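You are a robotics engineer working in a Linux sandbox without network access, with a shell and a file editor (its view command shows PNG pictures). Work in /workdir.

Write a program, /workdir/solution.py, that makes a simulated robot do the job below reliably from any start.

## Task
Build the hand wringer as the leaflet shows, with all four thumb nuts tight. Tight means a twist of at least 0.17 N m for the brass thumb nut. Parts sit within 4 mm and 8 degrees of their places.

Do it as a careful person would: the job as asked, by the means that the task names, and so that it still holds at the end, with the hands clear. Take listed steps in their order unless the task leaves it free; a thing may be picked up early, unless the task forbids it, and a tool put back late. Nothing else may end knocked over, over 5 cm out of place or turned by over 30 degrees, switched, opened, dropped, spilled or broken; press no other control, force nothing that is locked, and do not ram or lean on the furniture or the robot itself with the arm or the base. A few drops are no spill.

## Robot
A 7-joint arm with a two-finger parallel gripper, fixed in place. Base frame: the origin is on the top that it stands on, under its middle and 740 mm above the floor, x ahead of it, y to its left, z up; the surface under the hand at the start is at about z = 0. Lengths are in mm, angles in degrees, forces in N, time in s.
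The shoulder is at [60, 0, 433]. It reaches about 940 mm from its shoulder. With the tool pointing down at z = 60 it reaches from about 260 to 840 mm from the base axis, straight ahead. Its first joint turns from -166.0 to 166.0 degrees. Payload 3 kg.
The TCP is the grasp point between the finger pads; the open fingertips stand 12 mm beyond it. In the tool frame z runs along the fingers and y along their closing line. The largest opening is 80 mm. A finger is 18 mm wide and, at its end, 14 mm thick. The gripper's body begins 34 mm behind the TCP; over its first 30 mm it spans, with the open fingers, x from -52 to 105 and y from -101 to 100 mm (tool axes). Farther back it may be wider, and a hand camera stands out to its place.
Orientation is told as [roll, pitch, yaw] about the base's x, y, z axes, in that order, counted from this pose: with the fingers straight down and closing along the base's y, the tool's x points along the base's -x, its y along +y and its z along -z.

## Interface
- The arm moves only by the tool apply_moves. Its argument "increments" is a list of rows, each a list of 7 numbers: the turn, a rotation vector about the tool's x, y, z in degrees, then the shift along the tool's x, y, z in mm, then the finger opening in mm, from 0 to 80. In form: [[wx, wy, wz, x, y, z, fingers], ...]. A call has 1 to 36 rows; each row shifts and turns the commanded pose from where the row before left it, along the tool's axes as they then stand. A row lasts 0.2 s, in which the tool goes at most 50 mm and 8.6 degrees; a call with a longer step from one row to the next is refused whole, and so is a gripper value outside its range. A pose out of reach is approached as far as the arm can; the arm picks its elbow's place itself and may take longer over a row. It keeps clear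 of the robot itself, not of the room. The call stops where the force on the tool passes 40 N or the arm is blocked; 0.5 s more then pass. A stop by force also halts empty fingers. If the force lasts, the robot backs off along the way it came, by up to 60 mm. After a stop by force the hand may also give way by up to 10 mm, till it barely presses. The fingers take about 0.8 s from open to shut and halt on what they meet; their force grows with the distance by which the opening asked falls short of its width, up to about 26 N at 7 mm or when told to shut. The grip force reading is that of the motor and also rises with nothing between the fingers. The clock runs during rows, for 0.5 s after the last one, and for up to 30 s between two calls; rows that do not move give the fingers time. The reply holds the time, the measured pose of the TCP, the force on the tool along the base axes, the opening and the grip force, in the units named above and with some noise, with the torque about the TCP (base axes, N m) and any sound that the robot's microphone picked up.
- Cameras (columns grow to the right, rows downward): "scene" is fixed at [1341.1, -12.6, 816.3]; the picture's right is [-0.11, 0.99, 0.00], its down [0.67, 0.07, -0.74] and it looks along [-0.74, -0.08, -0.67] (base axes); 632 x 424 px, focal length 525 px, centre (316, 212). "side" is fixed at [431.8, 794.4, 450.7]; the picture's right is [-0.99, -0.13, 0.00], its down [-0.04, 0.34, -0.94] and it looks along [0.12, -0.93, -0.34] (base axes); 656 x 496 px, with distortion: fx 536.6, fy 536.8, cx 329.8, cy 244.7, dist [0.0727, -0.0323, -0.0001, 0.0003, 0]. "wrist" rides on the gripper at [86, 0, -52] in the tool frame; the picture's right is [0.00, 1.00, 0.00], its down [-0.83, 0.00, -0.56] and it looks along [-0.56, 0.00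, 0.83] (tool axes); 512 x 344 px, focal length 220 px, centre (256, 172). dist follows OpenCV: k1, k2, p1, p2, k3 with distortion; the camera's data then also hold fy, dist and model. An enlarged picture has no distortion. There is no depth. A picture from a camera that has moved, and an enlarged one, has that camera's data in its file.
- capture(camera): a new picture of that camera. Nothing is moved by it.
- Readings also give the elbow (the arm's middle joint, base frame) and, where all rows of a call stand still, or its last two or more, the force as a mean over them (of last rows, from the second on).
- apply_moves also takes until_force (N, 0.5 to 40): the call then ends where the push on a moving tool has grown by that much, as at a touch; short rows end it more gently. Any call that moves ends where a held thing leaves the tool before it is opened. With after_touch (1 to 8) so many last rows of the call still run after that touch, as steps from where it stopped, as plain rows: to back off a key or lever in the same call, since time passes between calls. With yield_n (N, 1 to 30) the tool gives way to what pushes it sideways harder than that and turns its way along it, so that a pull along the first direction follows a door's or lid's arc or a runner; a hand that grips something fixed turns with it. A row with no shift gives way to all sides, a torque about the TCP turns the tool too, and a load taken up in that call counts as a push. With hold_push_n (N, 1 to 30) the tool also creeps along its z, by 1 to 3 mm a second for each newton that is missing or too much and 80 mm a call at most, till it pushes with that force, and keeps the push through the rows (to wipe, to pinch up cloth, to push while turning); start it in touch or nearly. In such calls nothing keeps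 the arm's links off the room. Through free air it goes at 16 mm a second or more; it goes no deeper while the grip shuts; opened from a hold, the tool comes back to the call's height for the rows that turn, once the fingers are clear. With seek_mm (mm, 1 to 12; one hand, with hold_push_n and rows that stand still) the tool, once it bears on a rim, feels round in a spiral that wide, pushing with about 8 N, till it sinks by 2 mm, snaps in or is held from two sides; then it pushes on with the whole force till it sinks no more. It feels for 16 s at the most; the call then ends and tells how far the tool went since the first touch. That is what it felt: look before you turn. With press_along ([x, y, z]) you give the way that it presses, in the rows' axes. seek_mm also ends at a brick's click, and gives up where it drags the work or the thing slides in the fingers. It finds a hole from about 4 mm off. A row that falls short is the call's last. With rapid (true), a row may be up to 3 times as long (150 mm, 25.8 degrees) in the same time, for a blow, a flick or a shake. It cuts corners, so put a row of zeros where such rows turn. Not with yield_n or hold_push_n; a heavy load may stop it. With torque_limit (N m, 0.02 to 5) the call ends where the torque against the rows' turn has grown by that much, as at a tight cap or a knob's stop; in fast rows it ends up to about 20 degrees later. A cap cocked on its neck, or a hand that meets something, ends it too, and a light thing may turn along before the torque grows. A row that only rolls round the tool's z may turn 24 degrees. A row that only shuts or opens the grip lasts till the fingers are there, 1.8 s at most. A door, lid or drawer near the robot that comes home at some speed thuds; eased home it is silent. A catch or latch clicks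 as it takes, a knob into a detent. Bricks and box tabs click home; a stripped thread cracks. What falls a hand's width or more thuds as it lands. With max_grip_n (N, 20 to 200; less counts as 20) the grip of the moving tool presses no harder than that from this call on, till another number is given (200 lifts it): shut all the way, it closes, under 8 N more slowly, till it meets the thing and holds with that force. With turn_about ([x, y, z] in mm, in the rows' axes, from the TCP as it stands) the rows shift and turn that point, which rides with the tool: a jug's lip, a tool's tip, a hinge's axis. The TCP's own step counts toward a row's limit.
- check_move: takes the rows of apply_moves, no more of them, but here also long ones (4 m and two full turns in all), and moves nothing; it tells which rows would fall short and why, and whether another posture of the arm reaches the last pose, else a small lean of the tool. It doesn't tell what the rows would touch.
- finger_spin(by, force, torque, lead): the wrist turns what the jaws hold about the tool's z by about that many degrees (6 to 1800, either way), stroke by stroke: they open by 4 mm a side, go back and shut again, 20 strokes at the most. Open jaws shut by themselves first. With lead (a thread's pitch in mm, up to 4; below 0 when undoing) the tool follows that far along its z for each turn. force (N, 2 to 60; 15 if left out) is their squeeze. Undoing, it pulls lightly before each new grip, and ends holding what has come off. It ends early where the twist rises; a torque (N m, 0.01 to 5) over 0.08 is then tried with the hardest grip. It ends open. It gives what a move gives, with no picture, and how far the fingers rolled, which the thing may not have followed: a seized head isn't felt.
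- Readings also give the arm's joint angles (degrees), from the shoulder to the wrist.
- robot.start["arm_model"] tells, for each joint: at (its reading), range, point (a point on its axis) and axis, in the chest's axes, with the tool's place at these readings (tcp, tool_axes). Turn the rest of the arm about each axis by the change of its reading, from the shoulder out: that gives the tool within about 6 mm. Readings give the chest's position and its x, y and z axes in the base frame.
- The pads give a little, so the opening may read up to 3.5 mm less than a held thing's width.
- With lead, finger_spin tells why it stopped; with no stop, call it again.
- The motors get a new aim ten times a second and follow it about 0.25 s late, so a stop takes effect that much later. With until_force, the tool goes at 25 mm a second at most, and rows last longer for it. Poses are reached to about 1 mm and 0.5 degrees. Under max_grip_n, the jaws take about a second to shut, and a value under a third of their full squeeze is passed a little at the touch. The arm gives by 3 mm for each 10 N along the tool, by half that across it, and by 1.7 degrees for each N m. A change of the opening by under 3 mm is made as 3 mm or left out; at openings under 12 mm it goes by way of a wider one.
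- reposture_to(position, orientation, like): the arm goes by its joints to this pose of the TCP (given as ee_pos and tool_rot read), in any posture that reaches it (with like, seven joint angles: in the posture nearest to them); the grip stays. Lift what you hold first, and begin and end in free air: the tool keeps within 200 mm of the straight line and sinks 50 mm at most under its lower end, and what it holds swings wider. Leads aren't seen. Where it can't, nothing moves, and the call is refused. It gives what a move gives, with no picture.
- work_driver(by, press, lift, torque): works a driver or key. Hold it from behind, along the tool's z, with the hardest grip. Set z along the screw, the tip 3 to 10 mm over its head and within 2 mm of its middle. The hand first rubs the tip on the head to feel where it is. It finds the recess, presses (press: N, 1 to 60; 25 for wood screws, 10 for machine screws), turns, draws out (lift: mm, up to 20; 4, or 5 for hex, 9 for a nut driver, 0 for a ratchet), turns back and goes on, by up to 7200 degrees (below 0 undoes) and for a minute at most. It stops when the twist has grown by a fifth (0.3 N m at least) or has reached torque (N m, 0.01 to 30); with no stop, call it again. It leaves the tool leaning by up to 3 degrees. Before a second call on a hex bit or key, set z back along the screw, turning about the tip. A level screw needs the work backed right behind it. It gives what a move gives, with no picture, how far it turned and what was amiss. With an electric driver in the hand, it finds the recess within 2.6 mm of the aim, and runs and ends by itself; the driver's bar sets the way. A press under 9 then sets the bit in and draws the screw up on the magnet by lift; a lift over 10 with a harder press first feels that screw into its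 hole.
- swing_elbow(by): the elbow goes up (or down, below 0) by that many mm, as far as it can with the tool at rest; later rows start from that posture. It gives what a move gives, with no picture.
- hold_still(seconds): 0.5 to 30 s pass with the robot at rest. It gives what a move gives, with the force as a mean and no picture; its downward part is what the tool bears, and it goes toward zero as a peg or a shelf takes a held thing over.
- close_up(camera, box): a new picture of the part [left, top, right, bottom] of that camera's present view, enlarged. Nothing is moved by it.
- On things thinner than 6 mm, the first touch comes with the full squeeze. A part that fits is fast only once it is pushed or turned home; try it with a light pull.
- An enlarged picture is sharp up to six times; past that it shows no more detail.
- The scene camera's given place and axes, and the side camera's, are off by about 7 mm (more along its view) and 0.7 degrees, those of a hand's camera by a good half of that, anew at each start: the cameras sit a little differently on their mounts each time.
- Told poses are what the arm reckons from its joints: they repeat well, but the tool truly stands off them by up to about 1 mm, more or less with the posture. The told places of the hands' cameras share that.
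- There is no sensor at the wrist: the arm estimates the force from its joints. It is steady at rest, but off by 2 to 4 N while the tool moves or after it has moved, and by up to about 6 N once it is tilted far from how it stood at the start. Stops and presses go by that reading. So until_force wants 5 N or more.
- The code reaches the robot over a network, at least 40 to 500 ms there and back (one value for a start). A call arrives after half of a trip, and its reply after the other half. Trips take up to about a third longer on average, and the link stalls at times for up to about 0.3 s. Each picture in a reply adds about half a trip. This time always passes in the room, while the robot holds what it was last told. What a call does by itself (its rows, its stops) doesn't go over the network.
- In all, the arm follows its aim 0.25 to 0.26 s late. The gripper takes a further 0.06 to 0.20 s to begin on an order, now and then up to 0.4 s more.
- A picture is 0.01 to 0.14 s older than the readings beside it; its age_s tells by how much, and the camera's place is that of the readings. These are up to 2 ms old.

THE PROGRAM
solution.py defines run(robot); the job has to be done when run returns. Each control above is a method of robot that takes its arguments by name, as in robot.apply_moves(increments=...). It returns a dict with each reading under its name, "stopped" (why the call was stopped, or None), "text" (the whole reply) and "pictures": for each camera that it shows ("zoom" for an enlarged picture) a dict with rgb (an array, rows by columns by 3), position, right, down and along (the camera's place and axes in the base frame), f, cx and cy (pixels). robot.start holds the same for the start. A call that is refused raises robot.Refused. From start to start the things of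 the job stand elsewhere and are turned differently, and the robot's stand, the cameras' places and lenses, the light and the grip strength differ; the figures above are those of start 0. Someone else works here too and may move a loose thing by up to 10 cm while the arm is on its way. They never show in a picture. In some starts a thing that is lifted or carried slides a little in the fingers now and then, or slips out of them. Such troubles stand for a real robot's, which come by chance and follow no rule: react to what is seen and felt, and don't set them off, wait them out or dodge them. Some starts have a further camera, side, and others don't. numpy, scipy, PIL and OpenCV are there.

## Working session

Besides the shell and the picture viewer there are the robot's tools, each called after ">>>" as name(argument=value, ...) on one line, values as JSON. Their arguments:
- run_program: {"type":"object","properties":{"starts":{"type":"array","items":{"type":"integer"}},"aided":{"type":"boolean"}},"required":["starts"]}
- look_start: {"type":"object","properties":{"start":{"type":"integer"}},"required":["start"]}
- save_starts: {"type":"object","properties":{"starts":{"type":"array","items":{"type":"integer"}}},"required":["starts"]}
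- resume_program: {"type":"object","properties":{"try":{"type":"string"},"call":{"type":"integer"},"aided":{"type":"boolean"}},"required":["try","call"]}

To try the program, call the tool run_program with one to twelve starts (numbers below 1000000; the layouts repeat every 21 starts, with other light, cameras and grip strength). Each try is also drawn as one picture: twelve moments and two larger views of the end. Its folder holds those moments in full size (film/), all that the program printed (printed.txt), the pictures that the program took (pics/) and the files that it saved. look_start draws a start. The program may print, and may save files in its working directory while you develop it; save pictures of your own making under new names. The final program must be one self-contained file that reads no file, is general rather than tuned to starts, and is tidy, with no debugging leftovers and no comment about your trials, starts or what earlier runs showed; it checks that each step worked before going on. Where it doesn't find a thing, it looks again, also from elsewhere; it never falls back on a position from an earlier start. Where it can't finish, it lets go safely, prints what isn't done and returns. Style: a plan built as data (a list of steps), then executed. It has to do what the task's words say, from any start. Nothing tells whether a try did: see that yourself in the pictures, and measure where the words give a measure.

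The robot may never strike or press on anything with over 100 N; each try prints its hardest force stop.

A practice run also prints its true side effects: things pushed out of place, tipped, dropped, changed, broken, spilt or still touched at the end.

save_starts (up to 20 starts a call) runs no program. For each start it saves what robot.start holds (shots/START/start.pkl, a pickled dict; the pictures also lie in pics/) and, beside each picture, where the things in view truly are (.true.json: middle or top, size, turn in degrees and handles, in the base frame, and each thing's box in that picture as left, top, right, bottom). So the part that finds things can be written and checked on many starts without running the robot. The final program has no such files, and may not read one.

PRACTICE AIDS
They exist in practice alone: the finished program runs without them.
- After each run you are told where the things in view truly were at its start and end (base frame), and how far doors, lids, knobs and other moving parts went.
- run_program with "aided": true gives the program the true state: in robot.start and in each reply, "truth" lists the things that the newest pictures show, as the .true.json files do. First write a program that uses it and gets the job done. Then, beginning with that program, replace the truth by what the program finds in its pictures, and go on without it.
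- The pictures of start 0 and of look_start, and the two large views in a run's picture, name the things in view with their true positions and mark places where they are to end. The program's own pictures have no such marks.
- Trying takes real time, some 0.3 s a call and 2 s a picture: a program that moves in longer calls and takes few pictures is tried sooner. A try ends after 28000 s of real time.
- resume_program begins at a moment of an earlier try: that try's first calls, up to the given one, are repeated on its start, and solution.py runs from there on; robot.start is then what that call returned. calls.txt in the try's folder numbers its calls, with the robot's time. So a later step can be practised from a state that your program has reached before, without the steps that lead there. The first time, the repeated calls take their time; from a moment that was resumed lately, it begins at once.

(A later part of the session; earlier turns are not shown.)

```bash
cd /workdir; cat src/50_eyes.py src/60_plan.py
```

```text
# ---------------------------------------------------------------- finding things

FOUND = 0.4  # the score from which a fit counts
SURE = 0.55  # the same, for a thing that may be anywhere
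LYING = (3, 3, 0.7, 0.2, 0.2, 5)  # how far a thing that lies flat may be off its guessed place, in mm and degrees
SEATED = (2, 2, 3, 2, 2, 3)
HELD = (0.7, 0.4, 0.4, 0.5, 0.7, 0.7)
SLID = (3, 0.4, 3, 0.7, 5, 0.7)


def blobs(mask):
    """The pixels of each patch of a mask, the largest first."""
    count, labels = cv2.connectedComponents(cv2.morphologyEx(mask.astype(np.uint8), cv2.MORPH_OPEN, np.ones((3, 3))))
    return sorted((np.argwhere(labels == k)[:, ::-1] for k in range(1, count)), key=len, reverse=True)


def best_fit(shape, view, guesses, shifts, step, sigma, pivot=np.eye(4)):
    """The score and the place of a shape that lies at one of the guesses, moved by one of the shifts.

    sigma tells how it may then still move, about pivot in its own frame.
    """
    into, back = inverse(view.camera), inverse(pivot)
    best = (0.0, guesses[0])
    for guess in search(shape, view, guesses, shifts, step):
        x, share = adjust(shape, [view], lambda x, _: into @ guess @ pivot @ twist(x) @ back, sigma, 2.5 * step)
        place = guess @ pivot @ twist(x) @ back
        core = carry(place, shape.core)
        core = core[view.shows(core)]
        colour = view.sample(view.fill, view.project(core)[None]).mean() if len(core) else 0.5
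        best = max(best, (share * min(1.0, 0.4 + colour), place), key=lambda fit: fit[0])
    return best


def fit_lying(kind, view, place, spread, turn, sigma=LYING):
    """Fits a thing that lies flat, up to spread mm and turn degrees off the place."""
    step = max(1.0, kind.size / 70, spread / 20)
    turns = grid([min(turn, kind.period / 2)], np.degrees(3 * step / kind.size))[:, 0]
    guesses = [place @ flat(0, 0, 0, angle) for angle in turns]
    return best_fit(kind.shape, view, guesses, grid((spread, spread, 0), step), step, sigma)


def overview(picture):
    """The places of the frame and of the leaflet in a picture of the whole bench; None for one that is not found.

    Seen from before the leaflet, the frame's x points to the right.
    """
    view = View(picture)
    view.table = np.median(view.hues, (0, 1))
    view.fill = view.likeness(GREEN)
    for blob in blobs(view.fill > 0.5)[:2]:
        guess = flat(*view.on_level(blob.mean(0), 30)[:2])
        score, frame = fit_lying(FRAME, view, guess, 50, 90, (8, 8, 5, 0.3, 0.3, 4))
        if score > FOUND:
            break
    else:
        return None, None
    light, window = np.ascontiguousarray(view.hues[..., 2]), np.ones((int(view.f / 45) | 1,) * 2, np.uint8)
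    around = grid((200, 100, 0), 25)
    table = np.median(view.sample(light, view.project(carry(frame, around[np.abs(around[:, 0]) > 140]))[None]))
    paper = cv2.morphologyEx(light, cv2.MORPH_CLOSE, window)
    view.fill = cv2.blur(((paper > table + 0.2) & (paper - cv2.erode(light, window) > 0.25)).astype(np.float32), window.shape)
    guesses = [frame @ flat(0, 0, 0, side) @ flat(0, 200, 0, yaw) for side in (0, 180) for yaw in range(-40, 41, 4)]
    score, leaflet = best_fit(LEAFLET.shape, view, guesses, grid((300, 300, 0), 12), 12, (10, 10, 5, 0.5, 0.5, 4))
    if (inverse(frame) @ leaflet)[1, 3] < 0:
        frame = frame @ flat(0, 0, 0, 180)
    if score < 0.6 or FRAME.shape.gap(LEAFLET.shape, inverse(frame) @ leaflet, 20) < 10:
        return levelled(frame, 0), None
    return levelled(frame, 0), levelled(frame, 0) @ levelled(inverse(frame) @ leaflet, 0)


class Eyes:
    """The camera on the hand: lens is its told pose in the tool's frame, mount the correction to it."""

    def __init__(self, robot, arm, scene):
        self.robot, self.arm, self.scene = robot, arm, scene
        self.wide = View(robot.start["pictures"]["wrist"])
        self.lens, self.mount = inverse(arm.tool) @ self.wide.told, np.eye(4)
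        self.table = None

    def picture(self, points=None):
        """A new picture, enlarged to the points if there are any."""
        self.arm.settle()
        if points is None:
            return View(self.robot.capture(camera="wrist")["pictures"]["wrist"], self.mount)
        size = self.wide.size
        pixels = np.clip(self.wide.pixels(carry(inverse(self.arm.tool @ self.lens @ self.mount), points)), 0, size)
        half = np.clip((np.ptp(pixels, axis=0) / size).max(), 0.17, 1) * size / 2
        middle = np.clip((pixels.min(0) + pixels.max(0)) / 2, half, size - half)
        reply = self.robot.close_up(camera="wrist", box=np.r_[middle - half, middle + half].tolist())
        return View(reply["pictures"]["zoom"], self.mount)

    def bodies(self, *skip):
        """All that can hide something from the camera."""
        fingers = (hand_shape(round(self.arm.width), False), self.arm.tool)
        return [fingers] + [(thing.kind.shape, thing.place) for thing in self.scene.things if thing not in skip]

    def expect(self, thing, view):
        """Prepares a view for fitting the thing."""
        if view.table is None:
            view.gauge(self.table, [(thing.kind.shape, thing.place), *self.bodies()[1:]])
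        view.fill = view.likeness(thing.kind.colour)
        view.cover(self.bodies(thing))
        return view

    def close_view(self, thing, margin):
        """A new picture of a thing and a margin round it, prepared for fitting the thing."""
        corners = thing.kind.shape.corners
        return self.expect(thing, self.picture(carry(thing.place, corners + margin * np.sign(corners - corners.mean(0)))))

    def viewpoints(self, points, distance, skip, load):
        """Postures that show the points from this distance, the best first; with a load, the camera may look past it."""
        camera, target, found = self.lens @ self.mount, (points.min(0) + points.max(0)) / 2, []
        bearing = np.degrees(np.arctan2(*(target - self.arm.points[0])[1::-1]))
        for pitch, turn, aside in itertools.product((20, 0, 35, -15), range(0, 360, 30), (0, 0.6, -0.6) if load else (0,)):
            axes = spin((bearing + turn) * Z) @ DOWN @ spin(pitch * Y)
            eye = target - distance * axes @ camera[:3, :3] @ unit(Z + aside * X)
            tool = pose(eye - axes @ camera[:3, 3], axes)
            joints = self.arm.posture(tool) if tool[2, 3] > 125 else None
            if joints is None or not self.arm.at_ease(joints) or self.scene.clearance(joints, self.arm.width, load) < 22:
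                continue
            bodies = [(hand_shape(round(self.arm.width), False), tool)] + self.bodies(*skip, load and load.thing)[1:]
            if load:
                bodies.append((load.thing.kind.shape, tool @ load.in_hand))
            seen = in_sight(points, eye, bodies) & self.wide.inside(self.wide.pixels(carry(inverse(tool @ camera), points)), 10)
            found.append((abs(pitch - 20) / 200 + np.abs(joints - self.arm.joints).sum() / 2000 - seen.mean(), joints))
        return [joints for _, joints in sorted(found, key=lambda pair: pair[0])]

    def learn_table(self, view):
        """Takes the table's hues from around the frame."""
        around = grid((200, 130, 0), 10)
        pixels = view.project(carry(self.scene.frame.place, around[(np.abs(around) > (150, 95, 0)).any(1)]))
        self.table = np.median(view.sample(view.hues, pixels[view.inside(pixels)][None])[0], 0)

    def calibrate(self, views):
        """Finds the camera's mount and the frame's place from several views of the frame; tells how well they fit."""
        def to_camera(x, k):
            return inverse(views[k].camera @ twist(x[:6])) @ frame @ twist(x[6:])

        def misses(x):
            return np.concatenate([x / sigma] + [0.3 * (views[k].pixels(carry(to_camera(x, k), points)) - pixels).ravel()
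                                                 for k, points, pixels in sightings])

        frame, sigma, sightings = self.scene.frame.place, np.array([5, 5, 5, 0.6, 0.6, 0.6, 10, 10, 0.1, 0.02, 0.02, 3]), []
        for k, view in enumerate(views):
            view.gauge(self.table, [])
            view.fill = view.likeness(GREEN)
            score, place = best_fit(FRAME.shape, view, [frame], grid((18, 18, 12), 2), 2, (5, 5, 5, 1, 1, 1.5))
            points, pixels, _ = view.outline(FRAME.shape, inverse(view.camera) @ place)
            if score > FOUND:
                sightings.append((k, points[::20], pixels[::20]))
        rough = least_squares(misses, np.zeros(12), loss="soft_l1").x
        x, share = adjust(FRAME.shape, views, lambda x, k: to_camera(rough + x, k), sigma, 1.5)
        self.mount = self.mount @ twist((rough + x)[:6])
        self.scene.move_frame(levelled(frame @ twist((rough + x)[6:]), 0))
        return share

    def locate(self, thing, spread, turn, view=None):
        """Looks for a thing that lies flat near its place; returns the score and the place."""
        view = self.expect(thing, view) if view else self.close_view(thing, spread + 2)
        score, place = fit_lying(thing.kind, view, thing.place, spread, turn)
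        return score, levelled(place, place[2, 3])

    def identify(self, kinds, overall, blob):
        """The best score for one of these kinds at a blob of a picture, and the thing if it lies there in full view."""
        patches = [overall.on_level(blob, kind.rest + 8) for kind in kinds]
        middles = [(points.min(0) + points.max(0)) / 2 for points in patches]
        span, size = np.ptp(patches[0], axis=0).max() / 2, max(kind.size for kind in kinds)
        view = self.picture(middles[0] + grid((1, 1, 0), 1) * (span + 0.25 * size + 6))
        fits = [(*self.locate(Thing(kind, flat(x, y, kind.rest)), max(8, 0.2 * kind.size, span - 0.4 * kind.size), 180, view), kind)
                for kind, (x, y, _) in zip(kinds, middles)]
        score, place, kind = max(fits, key=lambda fit: fit[0])
        place = levelled(place, kind.rest)
        clear = self.scene.gap(kind.shape, place, self.scene.all_of(RACK), table=False) > -2
        whole = view.shows(carry(place, kind.shape.skin)).mean() > 0.8
        return score * clear, Thing(kind, place) if score > SURE and clear and whole else None

    def spot(self, missing):
        """Adds the missing things that are in view to the scene; returns the view and the points that stay in doubt."""
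        view, doubts = self.picture(), [np.zeros((0, 3))]
        view.gauge(self.table, self.bodies()[1:])
        for colour in (BLUE, WOOD, PALE, GREEN, RED, BRASS, BLACK):
            mask = view.likeness(colour) > 0.5
            while kinds := [kind for kind in missing() if kind.colour is colour]:
                view.cover(self.bodies())
                for shape, place in self.bodies()[1:]:
                    mask &= ~view.silhouette(shape, place, 1)
                blob = next(iter(blobs(mask)), None)
                if blob is None:
                    break
                mask[blob[:, 1], blob[:, 0]] = False
                points, size = view.on_level(blob, kinds[0].rest + 8), kinds[0].size
                width, length = sorted(cv2.minAreaRect(points[:, :2].astype(np.float32))[1])
                ragged = size > 100 and len(blob) < 0.45 * np.prod(cv2.minAreaRect(blob.astype(np.float32))[1])
                if ragged or not (7 < width < 100 and 0.25 * size < length < 1.3 * size + 50) or view.shows(points).mean() < 0.6:
                    continue
                whole = view.inside(blob, 3).all() and np.linalg.norm(points - view.camera[:3, 3], axis=1).min() < 560
                score, thing = self.identify(kinds, view, blob) if whole else (FOUND, None)
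                if thing:
                    self.scene.add(thing)
                elif score > 0.3:
                    doubts.append(points)
        return view, np.vstack(doubts)

    def in_hand(self, load, spread):
        """Fits the held part, which may have slid and swung between the jaws; returns the score and its pose in them.

        A picture hardly tells how far off a small part is: unless it has clearly slid, it keeps its distance.
        """
        view = self.close_view(load.thing, spread + 2)
        shape, size, tool = load.thing.kind.shape, load.thing.kind.size, view.told @ inverse(self.lens)
        step, pivot, into = max(0.8, size / 160), inverse(load.in_hand), inverse(view.camera) @ tool
        swings = grid([2.5 * spread * min(1, 60 / size)], np.degrees(3 * step / size))[:, 0]
        guesses = [tool @ twist((0, 0, 0, 0, angle, 0)) @ load.in_hand for angle in swings]
        stayed = best_fit(shape, view, [tool @ load.in_hand], np.zeros((1, 3)), step, HELD, pivot)
        slid = best_fit(shape, view, guesses, grid((spread, 0, spread), step) @ tool[:3, :3].T, step, SLID, pivot)
        score, motion = stayed[0], inverse(tool) @ stayed[1] @ pivot
        if slid[0] > stayed[0] + 0.04:
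            score, motion = slid[0], inverse(tool) @ slid[1] @ pivot
            start = np.r_[motion[:3, 3], spin_of(motion)]
            motion = twist(adjust(shape, [view], lambda x, _: into @ twist(x) @ load.in_hand, SLID, 0, start)[0])
        middle = carry(load.in_hand, shape.corners.mean(0))
        shift, ray = carry(motion, middle) - middle, unit(carry(motion, middle) - inverse(into)[:3, 3])
        if size < 100 and np.linalg.norm(np.cross(shift, ray)) < 1.3 and abs(shift @ ray) < 5.5:
            motion = shifted(motion, -0.9 * (shift @ ray) * ray)
        return score, motion @ load.in_hand

    def frame_near(self, x, span, spread):
        """Fits the frame by its piece round x, as it shows from here; returns the score and its place."""
        frame, skin = self.scene.frame, FRAME.shape.skin
        view = self.expect(frame, self.picture(carry(frame.place, skin[np.abs(skin[:, 0] - x) < span] * (1.05, 1.05, 1))))
        return best_fit(FRAME.shape, view, [levelled(frame.place, 0)], grid((spread, spread, 0), 1), 1, (2, 2, 1, 0.1, 0.1, 0.3))

    def seated(self, thing, rise):
        """Fits a part that is up to rise over its seat; returns the score and how it stands off the seat.

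        Up to 2 mm along the line of sight are put down to the picture.
        """
        shape, view = thing.kind.shape, self.close_view(thing, 8 + rise)
        score, place = best_fit(shape, view, [shifted(thing.place, rise / 2 * Z)], grid((2, 2, 3 + rise / 2), 1), 1, SEATED)
        ray = unit((place - view.camera)[:3, 3])
        return score, inverse(thing.place) @ shifted(place, np.clip((thing.place - place)[:3, 3] @ ray, -2, 2) * ray)


# ---------------------------------------------------------------- the plan, and how to take and to put a part

class Step(NamedTuple):
    """A part and its seat on the frame.

    It first meets the frame at the height entry and is let go at the height release, or up to slack higher,
    leaning outward by lean. A part that would hide the frame is first held aside by so much. A nut is then turned
    down its thread, which is so many mm long.
    """
    kind: Kind
    seat: tuple
    entry: float
    release: float
    slack: float = 2.5
    lean: float = 0.0
    aside: float = 0.0
    thread: float = 0.0

    def __str__(self):
        return f"{self.kind.name} at {self.seat[:2]}"


PLAN = [
    Step(TRAY, (0, 0, 10), 14, 10, aside=-75),
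    *(Step(LOWER_BLOCK, (a * 112, 0, 20), 125, 90, 20) for a in SIDES),
    Step(CRANK_ROLLER, (0, 0, 46), 139, 46),
    Step(TOP_ROLLER, (0, 0, 82), 139, 82),
    *(Step(UPPER_BLOCK, (a * 112, 0, 94), 125, 95.5) for a in SIDES),
    *(Step(BUFFER, (a * 112, 0, 108), 125, 108) for a in SIDES),
    *(Step(YOKE, (a * 112, 0, 125.2), 150, 125.2) for a in SIDES),
    *(Step(NUT, (a * 112, b * 25, 141.2), 150, 141.5, thread=6) for b in SIDES for a in SIDES),
    *(Step(BOARD, (0, b * 54, 48), 58, 53, 2, -b * 13) for b in SIDES[::-1]),
]
LIFT = 30.0
RACK_PLAY = 38.0  # how far from its place the rack may be left


class Take(NamedTuple):
    """How a thing is taken: the grip, the opening of the jaws and the posture above it."""
    cost: float
    thing: Thing
    grip: Grip
    opening: float
    joints: np.ndarray


class Put(NamedTuple):
    """How a part is built in: its turn on the frame and the posture above the frame."""
    cost: float
    turn: float
    joints: np.ndarray


def standoff(kind):
    """The shift of the tool from a grip back to where the camera sees the whole part."""
    return pose((0, 0, -120 if kind.size > 100 else -65))


def clear_height(kind):
    """The height at which a part passes over the studs."""
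    return STUD_TOP + 15 - kind.shape.corners[0, 2]


@contextlib.contextmanager
def supposing(things, motion):
    """Moves things in thought, for the time of a with block."""
    places = [thing.place for thing in things]
    for thing in things:
        thing.place = motion @ thing.place
    try:
        yield
    finally:
        for thing, place in zip(things, places):
            thing.place = place


class Planner:
    """Chooses grips and postures that the arm reaches without touching anything."""

    def __init__(self, arm, scene):
        self.arm, self.scene = arm, scene
        self.failed = []

    def beside(self, more=(), without=()):
        """A planner for the scene with some things added and some left out."""
        return Planner(self.arm, Scene(self.arm, [t for t in self.scene.things if t not in without] + list(more)))

    def over_seat(self, step, turn, height):
        """The place of a part on its way into its seat."""
        x, y, _ = step.seat
        return self.scene.frame.place @ twist((x, y, height, step.lean, 0, 0)) @ flat(0, 0, 0, turn)

    def follow(self, tools, opening, skip):
        """The cost of going through these poses and the posture at the last one, or None."""
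        if any(self.scene.gap(hand_shape(round(opening)), tool, skip) < 1.2 for tool in tools[1:]):
            return None
        cost, joints = 0.0, None
        for tool in tools:
            joints = self.arm.posture(tool) if joints is None else self.arm.solve(tool, joints)
            if joints is None or self.scene.elbow_room(joints) < 8:
                return None
            play = np.minimum(joints - self.arm.low, self.arm.high - joints)
            if play[6] < 4:
                return None
            cost += np.maximum(0, 12 - play).sum()
        return cost, joints

    def take(self, thing, grip):
        tool = thing.place @ grip.tool
        for play in (12, 8, 5):
            opening = min(80.0, grip.width + play)
            hand = hand_shape(round(opening))
            gap = self.scene.gap(hand, tool, [thing], table=False)
            if gap > 2 and carry(tool, hand.hull)[:, 2].min() > 1.5:
                above = tool @ standoff(thing.kind)
                way = self.follow([tool, shifted(tool, LIFT * Z), between(tool, above, 0.5), above], opening, [thing])
                cost = grip.cost + 3 * max(0, 8 - gap) + 2 * (12 - play) + 40 * self.failed.count((thing, grip))
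                return way and Take(cost + way[0], thing, grip, opening, way[1])
        return None

    def any_take(self, thing):
        best = None
        for grip in sorted(thing.kind.grips, key=lambda grip: grip.cost):
            take = self.take(thing, grip) if best is None or grip.cost < best.cost else None
            if take and (best is None or take.cost < best.cost):
                best = take
        return best

    def puts(self, step, grip, skip):
        """The ways to build in a part that is held with this grip; the top roller may go in at any roll."""
        in_hand, opening = inverse(grip.upright if step.kind is TOP_ROLLER else grip.tool), grip.width + 5
        for turn in np.arange(0, 360, step.kind.period or 15):
            tools = [self.over_seat(step, turn, height) @ inverse(in_hand)
                     for height in (step.release, step.entry + 5, clear_height(step.kind))]
            gap = self.scene.gap(hand_shape(round(opening)), tools[0], skip)
            way = gap > 0.7 and self.follow(tools, opening, skip)
            if way:
                yield Put(way[0] + 3 * max(0, 5 - gap), turn, way[1])

    def ways(self, step):
        """The best way to take a loose part that also lets the arm build it in, or None."""
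        things, best, known = self.scene.loose(step.kind), None, {}
        for grip, thing in sorted(itertools.product(step.kind.grips, things), key=lambda pair: pair[0].cost):
            if best and grip.cost >= best.cost:
                break
            take = self.take(thing, grip)
            if take is None:
                continue
            like = grip if step.kind.period else next(g for g in step.kind.grips if g.pitch == grip.pitch)
            if like not in known:
                known[like] = list(self.puts(step, like, [thing]))
            for put in known[like]:
                turning = abs(take.joints[6] - self.arm.joints[6]) + abs(take.joints[6] - put.joints[6])
                cost = take.cost + put.cost + 0.03 * turning
                if best is None or cost < best.cost:
                    best = take._replace(cost=cost)
        return best

    def haul(self, step, drawn):
        """How to draw the rack on so that the arm gets at the step's roller: a take (None if it stays) and a distance.

        The rack has been drawn toward the robot by drawn so far. Returns None if no distance will do.
        """
        riders = self.scene.riders()
        top, options = riders[1], []
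        for distances in (np.arange(0, 125 - drawn, 5), np.arange(-5, -RACK_PLAY - drawn - 1, -5)):
            for distance in distances:
                with supposing(riders, pose(distance * riders[0].place[:3, 1])):
                    if distance and min(self.scene.gap(t.kind.shape, t.place, riders, table=False) for t in riders) < 5:
                        break
                    far = abs(drawn + distance) > RACK_PLAY - (4 if distance else 0)
                    toll = (30 if distance else 0) + abs(distance) / 2 + (30 if far else 0)
                    if (far and step.kind is TOP_ROLLER) or any(cost < toll for cost, _ in options):
                        continue
                    take = self.ways(step)
                    if take:
                        options.append((take.cost + toll, distance))
        for share, (_, distance) in itertools.product((1, 0.5), sorted(options)):
            if not distance:
                return None, 0
            for grip in sorted(HAULS, key=lambda grip: grip.cost):
                takes = []
                for part in (0, 1, 0.33, 0.67):
                    with supposing(riders, pose(part * share * distance * riders[0].place[:3, 1])):
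                        takes.append(self.take(top, grip) if all(takes) else None)
                if all(takes):
                    return takes[0]._replace(opening=min(take.opening for take in takes)), share * distance
        return None

    def in_the_way(self, step, drawn):
        """A thing that has to be laid elsewhere before the step can be done, or None."""
        scene = self.scene
        others = [t for t in scene.things if t.kind.grips and t.seat is None and t.kind not in ROLLERS]
        if step.kind in ROLLERS:
            haul, riders = self.beside(without=others).haul(step, drawn), self.scene.riders()
            with supposing(riders, pose((haul[1] if haul else 0) * riders[0].place[:3, 1])):
                return next((t for t in others if Scene(self.arm, riders).gap(t.kind.shape, t.place, table=False) < 6), None)
        parts = scene.loose(step.kind)
        for part in parts:
            if self.any_take(part):
                return part
        for part in parts:
            for other in sorted(others, key=lambda t: scene.gap(part.kind.shape, part.place, set(scene.things) - {t}, False)):
                if other is not part and self.beside(without=[other]).any_take(part) and self.any_take(other):
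                    return other
        return None

    def with_rollers(self):
        """A planner for the scene with the rollers in the frame as well."""
        return self.beside([Thing(s.kind, self.over_seat(s, 0, s.seat[2])) for s in PLAN if s.kind in ROLLERS])

    def hemmed_in(self):
        """A part that can be taken now, but not once the rollers are in, or None."""
        later = self.with_rollers().beside(without=self.scene.riders()[1:])
        parts = [t for t in self.scene.things if t.kind.grips and t.seat is None and t.kind not in ROLLERS]
        return next((part for part in parts if not later.any_take(part) and self.any_take(part)), None)

    def spot(self, take, bench):
        """A free place within the bench's outline to lay the thing, where it is easy to take again, or None."""
        thing, frame, later = take.thing, self.scene.frame.place, self
        if self.scene.loose(CRANK_ROLLER) and thing.kind not in (TRAY, LOWER_BLOCK):
            riders = self.scene.riders()
            later = self.with_rollers().beside(Thing(t.kind, shifted(t.place, distance * riders[0].place[:3, 1]))
                                               for t in riders for distance in (35, 70))
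        points = carry(frame, grid((450, 300, 0), 15)) * (1, 1, 0)
        points = points[np.abs(np.linalg.norm(points - self.arm.points[0] * (1, 1, 0), axis=1) - 480) < 220]
        points = points[np.argsort(np.linalg.norm(points - thing.place[:3, 3], axis=1))][3:]
        yaws = (0, 180, 90, 270, 45, 135, 225, 315)
        places = [(flat(x, y, 0, yaw_of(frame) + yaw), None) for x, y, _ in points for yaw in yaws]
        if thing.kind is TRAY:
            places[:0] = [(board.place @ flat(0, 0, 10, yaw), board) for yaw in yaws for board in self.scene.loose(BOARD)]
        for room, (place, under) in itertools.product((24, 14), places):
            corners = carry(place, thing.kind.shape.corners)[:, :2]
            if not under and ((corners @ bench[:, :2].T + bench[:, 2]).max() > 0
                              or later.scene.gap(thing.kind.shape, place, [thing], table=False) < room):
                continue
            if under and later.scene.gap(thing.kind.shape, place, [thing, *self.scene.loose(BOARD)], table=False) < 10:
                continue
            with supposing([thing], place @ inverse(thing.place)):
                down = self.take(thing, take.grip)
                again = filter(None, (later.take(thing, grip) for grip in thing.kind.grips if grip.cost == 0))
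                if down and down.cost < take.grip.cost + 55 - room and any(other.cost < 48 - room for other in again):
                    return place
        return None
```

```bash
cd /workdir; cat src/70_job.py
```

```text
# ---------------------------------------------------------------- doing the job

TRIES = 6
TWIST, TIGHT = 0.23, 0.18  # N m: the twist that a nut is tried with, and the least that counts
LEAD, STROKE = 1.0, 290.0


class Job:
    """load is what the jaws hold, bench the outline of the used part of the table, drawn how far the rack has come."""

    def __init__(self, robot):
        self.robot, self.arm = robot, Arm(robot)
        self.scene = Scene(self.arm, [Thing(STAND, np.eye(4))])
        self.eyes, self.planner = Eyes(robot, self.arm, self.scene), Planner(self.arm, self.scene)
        self.load, self.bench, self.drawn = None, None, 0.0
        self.built, self.trouble = {}, None

    # ------------------------------------------------------------ moving

    def check(self, stopped):
        """Raises a setback if the last move was stopped, or if the load has left the jaws."""
        if self.load and self.arm.width < self.load.grip.width - 6:
            thing, self.load = self.load.thing, None
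            self.forget([thing], self.arm.tool)
            raise Setback(f"the {thing.kind.name} has slipped out of the jaws")
        if self.load:
            self.load.thing.place = self.arm.tool @ self.load.in_hand
        if stopped:
            raise Setback(f"the arm was stopped: {stopped}")

    def move(self, tool, mm=15.0):
        self.check(self.arm.slide(tool, mm))

    def feel(self, tool, mm=5.0, force=10.0):
        """Moves slowly toward a pose till it touches something; tells how far it is left from the pose."""
        left = apart(self.arm.tool, tool)[0]
        while True:
            before, stopped = left, self.arm.slide(tool, mm, until_force=force)
            self.check(None)
            left = apart(self.arm.tool, tool)[0]
            if not stopped or left < 1.5 or left > before - 1.5:
                return left

    def travel(self, joints):
        arm = self.arm
        route = self.scene.route(joints, arm.width, self.load)
        if route is None:
            raise Setback("there is no free way for the arm")
        up, down = route
        for posture in up:
            self.move(arm.forward(posture)[0])
        self.check(arm.swing(down[0]))
        for posture in down[1:]:
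            self.move(arm.forward(posture)[0], 12)

    def face(self, points, distance, skip=(), unlike=()):
        """Brings the camera to where it sees the points, with the tool turned otherwise than in the poses unlike."""
        for farther in (0, 50, 100, 160):
            postures = [joints for joints in self.eyes.viewpoints(points, distance + farther, skip, self.load)
                        if all(apart(self.arm.forward(joints)[0], tool)[1] > 70 for tool in unlike)]
            for joints in postures[:3]:
                if self.scene.route(joints, self.arm.width, self.load):
                    return self.travel(joints)
        raise Setback("the camera can't be brought there")

    # ------------------------------------------------------------ looking round

    def look_over(self):
        """Finds the frame and the leaflet, moving the arm out of the picture if need be."""
        arm, picture = self.arm, self.robot.start["pictures"]["scene"]
        for share in (1.0, 0.55, 0.8, None):
            frame, leaflet = overview(picture)
            if leaflet is not None:
                self.scene.things += [Thing(FRAME, frame), Thing(LEAFLET, leaflet)]
                return
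            if share:
                self.move(shifted(arm.tool, (380 - arm.tool[2, 3]) * Z))
                target = (arm.tool if frame is None else frame)[:3, 3] * (share, share, 0)
                target *= max(1, 330 / np.linalg.norm(target))
                joints = arm.posture(pose(target + 380 * Z, arm.tool[:3, :3]))
                if joints is not None:
                    self.check(arm.swing(joints))
                picture = self.robot.capture(camera="scene")["pictures"]["scene"]
        raise Setback("the frame and the leaflet are not to be seen")

    def find_frame(self, spread, turn):
        frame = self.scene.frame
        for distance in (380, 440, 330):
            self.face(carry(frame.place, FRAME.shape.corners), distance, [frame])
            view = self.eyes.picture()
            self.eyes.learn_table(view)
            score, place = self.eyes.locate(frame, spread, turn, view)
            if score > FOUND:
                self.scene.move_frame(levelled(place, 0))
                return view
            spread, turn = 130, 45
        raise Setback("the frame is not to be seen")

    def orient(self):
        """Finds the frame, the leaflet and how the camera sits on the hand."""
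        scene, eyes = self.scene, self.eyes
        scene.things[1:] = []
        self.look_over()
        leaflet, before = scene.all_of(LEAFLET)[0], scene.frame.place
        behind = (inverse(before) @ self.arm.tool)[1, 3] - 120
        if behind > 0:
            self.move(shifted(self.arm.tool, -behind * before[:3, 1]))
        views = [self.find_frame(45, 6)]
        leaflet.place = scene.frame.place @ inverse(before) @ leaflet.place
        for side, count in ((1, 4), (-1, 2)):
            cheek, taken = carry(scene.frame.place, grid((0, 25, 0), 25) + (side * 112, 0, 130)), []
            with contextlib.suppress(Setback):
                for _ in range(count):
                    self.face(cheek, 150, [scene.frame], taken)
                    taken.append(self.arm.tool)
                    views.append(eyes.picture())
        if len(views) < 4 or eyes.calibrate(views) < FOUND:
            raise Setback("the views of the frame don't agree")
        self.face(carry(leaflet.place, grid((230, 20, 0), 20) - 20 * Y), 380)
        score, place = eyes.locate(leaflet, 25, 5, eyes.picture())
        if score > FOUND:
            leaflet.place = levelled(place, 0)

    def missing(self):
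        """The kinds of which the plan needs more than are known."""
        wanted = collections.Counter(step.kind for step in PLAN)
        return [kind for kind, count in wanted.items() if len(self.scene.all_of(kind)) < count]

    def forget(self, things, place):
        """Strikes things off the scene, to be looked for from this place outward."""
        self.scene.things = [thing for thing in self.scene.things if thing not in things]
        self.trouble = place[:3, 3] * (1, 1, 0)

    def survey(self, seed):
        """Looks over the bench, from the seed outward, till all parts are known or it has been everywhere."""
        scene, eyes = self.scene, self.eyes
        points = carry(scene.frame.place, grid((690, 300, 0), 30) + (0, -60, 8))
        points = points[(np.linalg.norm((points - self.arm.points[0])[:, :2], axis=1) < 900) & (points[:, 0] > 120)]
        x, y, _ = carry(inverse(scene.all_of(LEAFLET)[0].place), points).T
        points = points[(np.abs(x) > 220) | (y < -5)]
        points = points[in_sight(points, np.array([600, 0, 5000]), eyes.bodies()[1:])]
        weights, leads = np.exp(-np.linalg.norm(points - seed, axis=1) / 160), np.zeros(len(points), bool)
        near = np.linalg.norm(points[:, None] - points, axis=2) < 110
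        for _ in range(16):
            if not self.missing():
                break
            patch = near[np.argmax(near @ (weights * np.where(leads, 100, 1)))]
            weights[patch] *= 0.2
            leads[patch] = False
            try:
                self.face(points[patch], 340)
            except Setback:
                weights[patch] *= 0.01
                continue
            view, doubts = eyes.spot(self.missing)
            doubted = np.linalg.norm(points[:, None] - doubts[::5], axis=2).min(1, initial=99) < 45
            seen = view.inside(view.project(points), 20) & (np.linalg.norm(points - view.camera[:3, 3], axis=1) < 500)
            for shift in grid((12, 12, 0), 12)[::2]:
                seen &= in_sight(points + shift, view.camera[:3, 3], eyes.bodies())
            weights[seen & ~doubted] *= 0.01
            leads |= doubted
        if self.bench is None:
            corners = [carry(thing.place, thing.kind.shape.corners) for thing in scene.things[1:]]
            self.bench = ConvexHull(np.vstack([[np.zeros(3)], *corners])[:, :2]).equations

    # ------------------------------------------------------------ taking and laying down

    def reach_for(self, take):
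        """Brings the open jaws round a thing, after a close look at it."""
        arm, thing = self.arm, take.thing
        if self.scene.clearance(arm.joints, take.opening) > 5:
            arm.jaws(take.opening)
        self.travel(take.joints)
        score, place = self.eyes.locate(thing, 8, 12)
        if score < FOUND:
            self.forget([thing], thing.place)
            raise Setback(f"the {thing.kind.name} is no longer where it lay")
        if not thing.kind.period:
            place = pose(place[:3, 3], thing.place[:3, :3])
        distance, angle = apart(thing.place, place)
        self.scene.move(thing, levelled(place, thing.place[2, 3]))
        if distance > 2.5 or angle > 3:
            take = self.planner.take(thing, take.grip)
            if take is None:
                raise Setback(f"the {thing.kind.name} has to be taken another way")
        tool = thing.place @ take.grip.tool
        if abs(take.opening - arm.opening) > 1:
            arm.jaws(take.opening)
        self.move(between(tool, tool @ standoff(thing.kind), 0.6), 10)
        if self.feel(tool) > 3:
            self.planner.failed.append((thing, take.grip))
            raise Setback(f"something is in the way of the jaws at the {thing.kind.name}")

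    def grasp(self, take):
        arm, thing, grip = self.arm, take.thing, take.grip
        self.reach_for(take)
        arm.jaws(0)
        if abs(arm.width + 1 - grip.width) > 3:
            self.planner.failed.append((thing, grip))
            arm.jaws(take.opening)
            raise Setback(f"the jaws have not closed on the {thing.kind.name}")
        in_hand = inverse(grip.tool)
        in_hand[[0, 2], 3] = (inverse(arm.tool) @ thing.place)[[0, 2], 3]
        self.load = Load(thing, in_hand, grip, thing.place)

    def lift(self):
        if self.feel(shifted(self.arm.tool, LIFT * Z), force=25) > 4:
            raise Setback(f"the {self.load.thing.kind.name} is caught")

    def let_go(self, place):
        self.load.thing.place, width, self.load = place, self.load.grip.width, None
        self.arm.jaws(width + 5)

    def withdraw(self, kind):
        """Draws the open jaws back from a thing on the table."""
        self.feel(self.arm.tool @ pose((0, 0, -20)), force=15)
        self.move(self.arm.tool @ standoff(kind) @ pose((0, 0, 20)))

    def lay_down(self, place):
        thing, grip = self.load.thing, self.load.grip
        tool = place @ inverse(self.load.in_hand)
        above = self.arm.posture(shifted(tool, LIFT * Z))
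        if apart(self.arm.tool, tool)[0] > LIFT + 5 and above is not None:
            self.travel(above)
        self.feel(shifted(tool, -2 * Z), 3, 7)
        self.let_go(place)
        self.withdraw(thing.kind)

    def lay_aside(self, thing):
        take = self.planner.any_take(thing)
        place = take and self.planner.spot(take, self.bench)
        if place is None:
            return False
        self.grasp(take)
        self.lift()
        self.lay_down(place)
        return True

    def haul(self, take, distance):
        """Draws the rack along by its top roller."""
        self.grasp(take)
        start, origin, way = self.arm.tool, self.load.origin, self.scene.riders()[0].place[:3, 1]
        self.feel(shifted(start, distance * way), force=18)
        gone = (self.arm.tool - start)[:3, 3] @ way
        self.let_go(origin)
        self.scene.move(take.thing, shifted(origin, gone * way))
        self.drawn += gone
        self.withdraw(TOP_ROLLER)

    def make_room(self, step):
        """Moves things till the step's part can be taken, and returns how to take it."""
        planner = self.planner
        for _ in range(6):
            if step.kind is CRANK_ROLLER and (thing := planner.hemmed_in()) and self.lay_aside(thing):
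                continue
            if step.kind in ROLLERS and (haul := planner.haul(step, self.drawn)) and haul[1]:
                self.haul(*haul)
                continue
            if take := planner.ways(step):
                return take
            thing = planner.in_the_way(step, self.drawn)
            if not thing or not self.lay_aside(thing):
                break
        raise Setback(f"the arm can't get at the {step.kind.name}")

    # ------------------------------------------------------------ building in

    def sight_frame(self, step, spread):
        """Measures the frame round the step's seat."""
        score, frame = self.eyes.frame_near(step.seat[0], 45 + step.kind.size / 2, spread)
        if score < FOUND:
            self.find_frame(130, 45)
            raise Setback("the frame is no longer where it stood")
        self.scene.move_frame(frame)

    def sight(self, step, spread):
        """Measures the held part and the frame below it."""
        load, eyes = self.load, self.eyes
        score, in_hand = eyes.in_hand(load, spread)
        if score < FOUND:
            raise Setback(f"the {step.kind.name} doesn't sit in the jaws as it should")
        load.in_hand, load.thing.place = in_hand, self.arm.tool @ in_hand
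        self.sight_frame(step, spread)

    def build_in(self, step):
        arm, load = self.arm, self.load
        put = min(self.planner.puts(step, load.grip, [load.thing]), default=None,
                  key=lambda put: put.cost + 0.03 * abs(put.joints[6] - arm.joints[6]))
        if put is None:
            raise Setback(f"the {step.kind.name} can't be built in with this grip")

        def tool_at(height):
            return self.planner.over_seat(step, put.turn, height) @ inverse(load.in_hand)

        self.travel(put.joints)
        if step.aside:
            self.move(shifted(arm.tool, step.aside * self.scene.frame.place[:3, 1]))
        self.sight(step, 6)
        self.move(tool_at(clear_height(step.kind) - 3), 10)
        if self.feel(tool_at(step.entry + 7)) > 3:
            raise Setback(f"the {step.kind.name} has met something over its seat")
        self.sight(step, 2)
        self.move(tool_at(step.entry + 3), 6)
        left = self.feel(tool_at(max(step.entry - 6, step.release)), 1, 12)
        if left < 1.5:
            self.feel(tool_at(step.release), 4, 12)
        if (arm.tool - tool_at(step.release))[2, 3] > step.slack:
            arm.seek()
            self.feel(shifted(arm.tool, min(0, (tool_at(step.release) - arm.tool)[2, 3]) * Z), 4, 12)
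        if (arm.tool - tool_at(step.release))[2, 3] > step.slack:
            raise Setback(f"the {step.kind.name} doesn't go into its seat")
        self.built[step], load.thing.seat = load.thing, flat(*step.seat, put.turn)
        self.let_go(self.scene.frame.place @ load.thing.seat)
        self.rise()

    def inspect(self, step, rise=8):
        """How the step's part stands off its seat, in mm and degrees, as seen from up to three sides; None if not seen."""
        thing, tools, offs = self.built[step], [], []
        for _ in range(3):
            self.face(carry(thing.place, thing.kind.shape.skin[::7]), 60 + max(90, thing.kind.size), [thing], tools)
            tools.append(self.arm.tool)
            self.sight_frame(step, 3)
            score, off = self.eyes.seated(thing, rise)
            if score > FOUND:
                offs.append(apart(np.eye(4), off))
                if offs[-1][0] < 2.5 and offs[-1][1] < 6:
                    break
        return min(offs, default=None)

    def fit(self, step):
        """Builds in the step's part, and makes sure that it sits in its place."""
        if step not in self.built:
            if not self.load:
                if step.kind in self.missing():
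                    self.survey(self.scene.frame.place[:3, 3] if self.trouble is None else self.trouble)
                self.grasp(self.make_room(step))
                self.lift()
                if step.kind is TOP_ROLLER:
                    self.load.in_hand = self.load.in_hand @ self.load.grip.tool @ inverse(self.load.grip.upright)
            self.build_in(step)
        off = self.inspect(step)
        if off is None:
            self.forget([self.built.pop(step)], self.arm.tool)
            raise Setback(f"the {step.kind.name} is not to be seen in its seat")
        if off[0] > 3.5 or off[1] > 7:
            raise Setback(f"the {step.kind.name} stands {off[0]:.0f} mm and {off[1]:.0f} degrees off its seat")

    def tighten(self, step):
        """Runs a nut down its thread till the pads slip on it, and tries its twist."""
        arm, nut, grip = self.arm, self.built[step], NUT.grips[0]
        put = min(self.planner.puts(step, grip, [nut]), default=None, key=lambda put: put.cost + 0.1 * abs(put.joints[6] + 60))
        if put is None:
            raise Setback("the jaws can't get at the nut")
        opening = grip.width + 10
        arm.jaws(opening)
        self.travel(put.joints)
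        self.sight_frame(step, 6)
        if self.feel(self.planner.over_seat(step, put.turn, step.seat[2] - step.thread / 2) @ grip.tool, 3) > 2:
            raise Setback("something is in the way of the jaws at the nut")
        self.check(arm.roll((arm.low[6] + 20 - arm.joints[6], opening)))
        for _ in range(int((360 * step.thread / LEAD + 120) / STROKE) + 1):
            self.check(arm.roll((STROKE, 0), (-STROKE, opening)))
        self.check(arm.roll((STROKE / 3, opening)))
        stopped = arm.read(self.robot.finger_spin(by=720, torque=TWIST, lead=LEAD)) or ""
        felt = TWIST if "torque asked" in stopped else max(map(float, re.findall(r"(\d+\.\d+) N m", stopped)), default=0)
        nut.seat[2, 3] = step.seat[2] - step.thread
        self.scene.move_frame(self.scene.frame.place)
        self.rise()
        off = self.inspect(step)
        if felt < TIGHT or off is None or off[0] > 2.5:
            raise Setback("the nut is not yet tight")

    # ------------------------------------------------------------ setbacks

    def rise(self):
        """Lifts the hand straight up, gently at first."""
        self.feel(shifted(self.arm.tool, 25 * Z), force=15)
        self.move(shifted(self.arm.tool, max(0, 200 - self.arm.tool[2, 3]) * Z))

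    def recover(self):
        """Brings the hand clear after a setback; a part that has failed twice is laid back, to be taken anew."""
        self.feel(shifted(self.arm.tool, 25 * Z), force=15)
        if self.load:
            self.load.setbacks += 1
            if self.load.setbacks > 1:
                thing, origin = self.load.thing, self.load.origin
                self.planner.failed.append((thing, self.load.grip))
                self.lay_down(origin)

    def persist(self, action, *arguments):
        """Does something, beginning anew after each setback; tells whether it got done."""
        for attempt in range(TRIES):
            try:
                if attempt:
                    self.recover()
                action(*arguments)
                return True
            except Setback as setback:
                print(f"Setback: {setback}.")
        return False

    def finish(self):
        """Lays down what the jaws still hold, and takes the hand clear."""
        if self.load:
            self.lay_down(self.load.origin)
        self.move(shifted(self.arm.tool, max(0, 280 - self.arm.tool[2, 3]) * Z))


def run(robot):
    job, todo = Job(robot), list(PLAN)
    if job.persist(job.orient):
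        while todo and job.persist(job.fit, todo[0]) and (not todo[0].thread or job.persist(job.tighten, todo[0])):
            todo.pop(0)
    job.persist(job.finish)
    print("Not done: " + "; ".join(map(str, todo)) if todo else "The wringer is built.")
```

```bash
cd /workdir; cat debug.py dbg.py mk.sh mkp.sh; cat t8.py; cat e8.py; cat probe.py
```

```text
# ================================================================ DEBUG (not in the final program)
import pickle, time, traceback, os, sys
np.set_printoptions(precision=2, suppress=True, linewidth=170)
KINDS = {k.name: k for k in (FRAME, RACK, LEAFLET, STAND, TRAY, LOWER_BLOCK, UPPER_BLOCK, CRANK_ROLLER, TOP_ROLLER, BUFFER, YOKE, NUT, BOARD)}
class D:
    calls = 0; truths = []; n = 0; log = []; job = None; pic = None; quiet = 0; f = None
def say(*a):
    if D.f is None: D.f = open('trace.txt', 'w')
    print(f'[{D.calls}]', *a, file=D.f, flush=True)
class Tap:
    def __init__(s, robot): s.r = robot; s.start = robot.start; s.Refused = robot.Refused
    def __getattr__(s, name):
        fn = getattr(s.r, name)
        def call(**k):
            D.calls += 1
            r = fn(**k)
            if r.get('truth') and name in ('capture', 'close_up'): D.truths.append((D.calls, r['truth']))
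            if name in ('capture', 'close_up'): D.pic = 0 if D.pic is None else D.pic + 1
            elif name != 'hold_still':
                say('  ', name, len(k.get('increments', ())), k.get('until_force', ''), 't%.0f' % r['t'], np.array(r['ee_pos']), np.array(r['tool_rot']), 'F', np.array(r['wrist_force']), 'w', r['width'], 'g', r['gripper_force'], (r['stopped'] or '').split('; the commanded')[0], r['text'][r['text'].find('fingers rolled'):].replace('\n', ' ')[:40] if name == 'finger_spin' else '', ' '.join(l for l in r['text'].split('\n') if 'sound' in l.lower() or 'short' in l.lower()))
            return r
        return call
def dump(job):
    e, a = job.eyes, job.arm
    return dict(arm={k: v for k, v in vars(a).items() if k not in ('robot', 'reply')}, things=[(t.kind.name, t.place, t.seat) for t in job.scene.things],
                eyes=dict(lens=e.lens, mount=e.mount, table=e.table), wide=dict(f=e.wide.f, centre=e.wide.centre, size=e.wide.size),
                job={k: v for k, v in vars(job).items() if k not in ('robot', 'arm', 'scene', 'eyes', 'planner', 'load', 'built')}, calls=D.calls,
                built={PLAN.index(s): job.scene.things.index(t) for s, t in job.built.items()})
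def restore(robot, st):
    job = Job.__new__(Job); job.robot = robot; job.load = job.trouble = None; vars(job).update(st['job'])
    a = job.arm = Arm.__new__(Arm); vars(a).update(st['arm']); a.robot = robot
    if robot is not None and 'ee_pos' in robot.start: a.read(robot.start, a.aim)
    job.scene = Scene(a, [Thing(KINDS[n], p, s) for n, p, s in st['things']])
    e = job.eyes = Eyes.__new__(Eyes); vars(e).update(st['eyes']); e.robot, e.arm, e.scene = robot, a, job.scene
    e.wide = View.__new__(View); vars(e.wide).update(st['wide'])
    job.built = {PLAN[k]: job.scene.things[i] for k, i in st.get('built', {}).items()}
    job.planner = Planner(a, job.scene); D.calls = st['calls']
    return job
_best_fit = best_fit
def best_fit(shape, view, guesses, *a, **k):
    t0 = time.time(); score, place = _best_fit(shape, view, guesses, *a, **k)
    name = next(n for n, kk in KINDS.items() if kk.shape is shape)
    g = guesses[len(guesses) // 2]; d = inverse(g) @ place
    say('fit', D.n, name, 'pic', D.pic, 'score %.2f' % score, 'at', place[:3, 3], 'yaw %.1f' % yaw_of(place), 'd', d[:3, 3], spin_of(d), '%.1fs' % (time.time() - t0))
    im = (255 * (np.ascontiguousarray(view.rgb[:, :, ::-1]) / 255.) ** 0.75).astype(np.uint8)
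    for u in view.outline(shape, inverse(view.camera) @ place)[1]: cv2.circle(im, tuple(int(v) for v in np.round(u * 16)), 10, (255, 0, 255), -1, cv2.LINE_AA, 4)
    cv2.putText(im, '%d %s %.2f' % (D.n, name, score), (4, 14), 0, 0.5, (0, 255, 255), 1)
    os.makedirs('fits', exist_ok=True); cv2.imwrite('fits/%03d.jpg' % D.n, im)
    D.log.append(dict(args=(guesses, a, k), n=D.n, name=name, pic=D.pic, score=score, place=place, guess=g, told=view.told, camera=view.camera,
                      covers=[(next((n for n, kk in KINDS.items() if kk.shape is s), 'hand'), p) for s, p in view.covers], width=D.job.arm.width if D.job else 0,
                      table=D.job.eyes.table if D.job else None)); D.n += 1
    return score, place
_cal = Eyes.calibrate
def cal(self, views):
    r = _cal(self, views); say('calibrate', len(views), 'share %.2f' % r, 'mount', self.mount[:3, 3], spin_of(self.mount), 'frame', self.scene.frame.place[:3, 3], yaw_of(self.scene.frame.place)); return r
Eyes.calibrate = cal
_init = Setback.__init__
def sb(self, *a): _init(self, *a); say('SETBACK', *a)
Setback.__init__ = sb
_inspect = Job.inspect
def inspect(self, step, *a):
    r = _inspect(self, step, *a); say('inspect', step, r and np.array(r)); return r
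Job.inspect = inspect
def print(*a, **k):
    if 'file' in k: __builtins__['print'](*a, **k) if isinstance(__builtins__, dict) else __builtins__.print(*a, **k)
    else: sys.stdout.write('[%d s%s] %s\n' % (D.calls, getattr(D, 'k', ''), ' '.join(map(str, a))[:400]))
_run = run
def run(robot):
    tap = Tap(robot); t0 = time.time()
    try:
        if RESUME:
            job = D.job = restore(tap, pickle.load(open(f'/workdir/runs/{RESUME[0]}/state{RESUME[1]}.pkl', 'rb')))
        else:
            job = D.job = Job(tap)
            if not job.persist(job.orient): return
        for k in range(RESUME[1] if RESUME else 0, UPTO + 1):
            if k == len(PLAN): job.persist(job.finish); print('DONE'); break
            pickle.dump(dump(job), open(f'state{k}.pkl', 'wb')); step = PLAN[k]; D.k = k
            if k == UPTO: break
            say('STEP', k, step, 'real %.0f' % (time.time() - t0))
            if not (job.persist(job.fit, step) and (not step.thread or job.persist(job.tighten, step))): print('GAVE UP'); job.persist(job.finish); break
    except Exception:
        say(traceback.format_exc()); print(traceback.format_exc()[-300:])
    finally:
        pickle.dump(D.log, open('log.pkl', 'wb')); pickle.dump(D.truths, open('truths.pkl', 'wb')); print('calls', D.calls, 'real %.0f' % (time.time() - t0))
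exec(open('/workdir/dev.py').read())
UPTO,RESUME=99,None
import os
os.makedirs('/workdir/v',exist_ok=True); os.chdir('/workdir/v')
exec(open('/workdir/debug.py').read())
def say(*a): print(*a)
def state(run,k):
    D.job=restore(None,pickle.load(open(f'/workdir/runs/{run}/state{k}.pkl','rb'))); return D.job
def log(run): return pickle.load(open(f'/workdir/runs/{run}/log.pkl','rb'))
def logged(run,e):
    v=View(pic(run,e['pic']+offset(run))); v.told=e['told']; v.camera=e['camera']
    v.covers=[(hand_shape(round(e['width']),False) if n=='hand' else KINDS[n].shape,p) for n,p in e['covers']]; return v

import functools
@functools.cache
def offset(run):
    e=next(e for e in log(run) if e['pic'] is not None)
    return next(o for o in range(4) if np.allclose(pic(run,e['pic']+o)['position'],e['told'][:3,3],atol=0.02))
#!/bin/bash
# mk.sh UPTO [try k]
cd /workdir
if [ -n "$2" ]; then R="('$2', $3)"; python3 -c "import pickle;print('resume at call',pickle.load(open('runs/$2/state$3.pkl','rb'))['calls'])"; else R=None; fi
(cat src/*.py; echo; echo "UPTO, RESUME = $1, $R"; cat debug.py) > solution.py
python3 -m py_compile solution.py
#!/bin/bash
cd /workdir; (cat src/*.py; echo; echo "UPTO, RESUME = 99, None"; cat debug.py probe.py) > solution.py; python3 -m py_compile solution.py
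import t2
from t2 import *
g0=t2.goto
def goto(arm,sc,q,op,load=None):
    q0=arm.joints.copy(); T0=arm.tool
    r=g0(arm,sc,q,op,load)
    if 'NO' in r:
        room=lambda j:sc.clearance(j,op,load); I=inverse(sc.frame.place)
        for j in (q0,q):
            T=arm.forward(j)[0]
            print('  ',j.round(),T[:3,3].round(),'fr',carry(I,T[:3,3]).round(),'z',(I@T)[:3,2].round(2),'room %.1f'%room(j),'elb %.1f'%sc.elbow_room(j),[bool(sc.climb(j,h,room)) for h in (215,290,370)],load and load.thing.kind.name)
    return r
t2.goto=goto
for s in eval(sys.argv[1]):
    out=[]; simulate(*world(s),out); print(s,' '.join(out),flush=True)
exec(open('/workdir/dbg.py').read())
run=sys.argv[1]; L=log(run)
for e in L:
    if len(sys.argv)>2 and e['n'] not in eval(sys.argv[2]): continue
    v=logged(run,e); k=KINDS[e['name']]
    v.gauge(e['table'],[(k.shape,e['guess'])]+v.covers[1:]); v.fill=v.likeness(k.colour)
    g,a,kw=e['args']; s,p=_best_fit(k.shape,v,g,*a,**kw)
    print(e['n'],e['name'],'%.2f -> %.2f'%(e['score'],s),np.round(apart(p,e['place']),2))
def run(robot):
    tap = Tap(robot)
    a = Arm.__new__(Arm); a.robot = tap; a.opening = 34; a.read(tap.hold_still(seconds=0.5))
    def rows(r, **k): a.read(tap.apply_moves(increments=r, **k))
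    def nut():
        r = tap.capture(camera='scene'); return [t['yaw'] for t in r['truth'] if 'nut' in t['name'] and t['centre'][2] > 50]
    for grip in (0, 34):
      for rate in (3, 8):
        rows([[0,0,0,0,0,0,34]]); d=-150-a.joints[6]; n=int(abs(d)/23)+1
        rows([[0,0,d/n,0,0,0,34]]*n)
        res=[]
        for lim in (0.1,0.15,0.2,0.25,0.3,0.4):
            rows([[0,0,0,0,0,0,34]]); rows([[0,0,0,0,0,0,grip]]*3); y=a.reply['tool_rot'][2]
            rows([[0,0,rate,0,0,0,grip]]*int(40/rate), torque_limit=lim)
            res.append((lim, bool(a.reply['stopped']), round(wrap(y-a.reply['tool_rot'][2]))))
            if a.reply['stopped'] and lim==0.1: say('SHOW', a.reply['text'])
        say('SHOW', grip, rate, res, nut())
```

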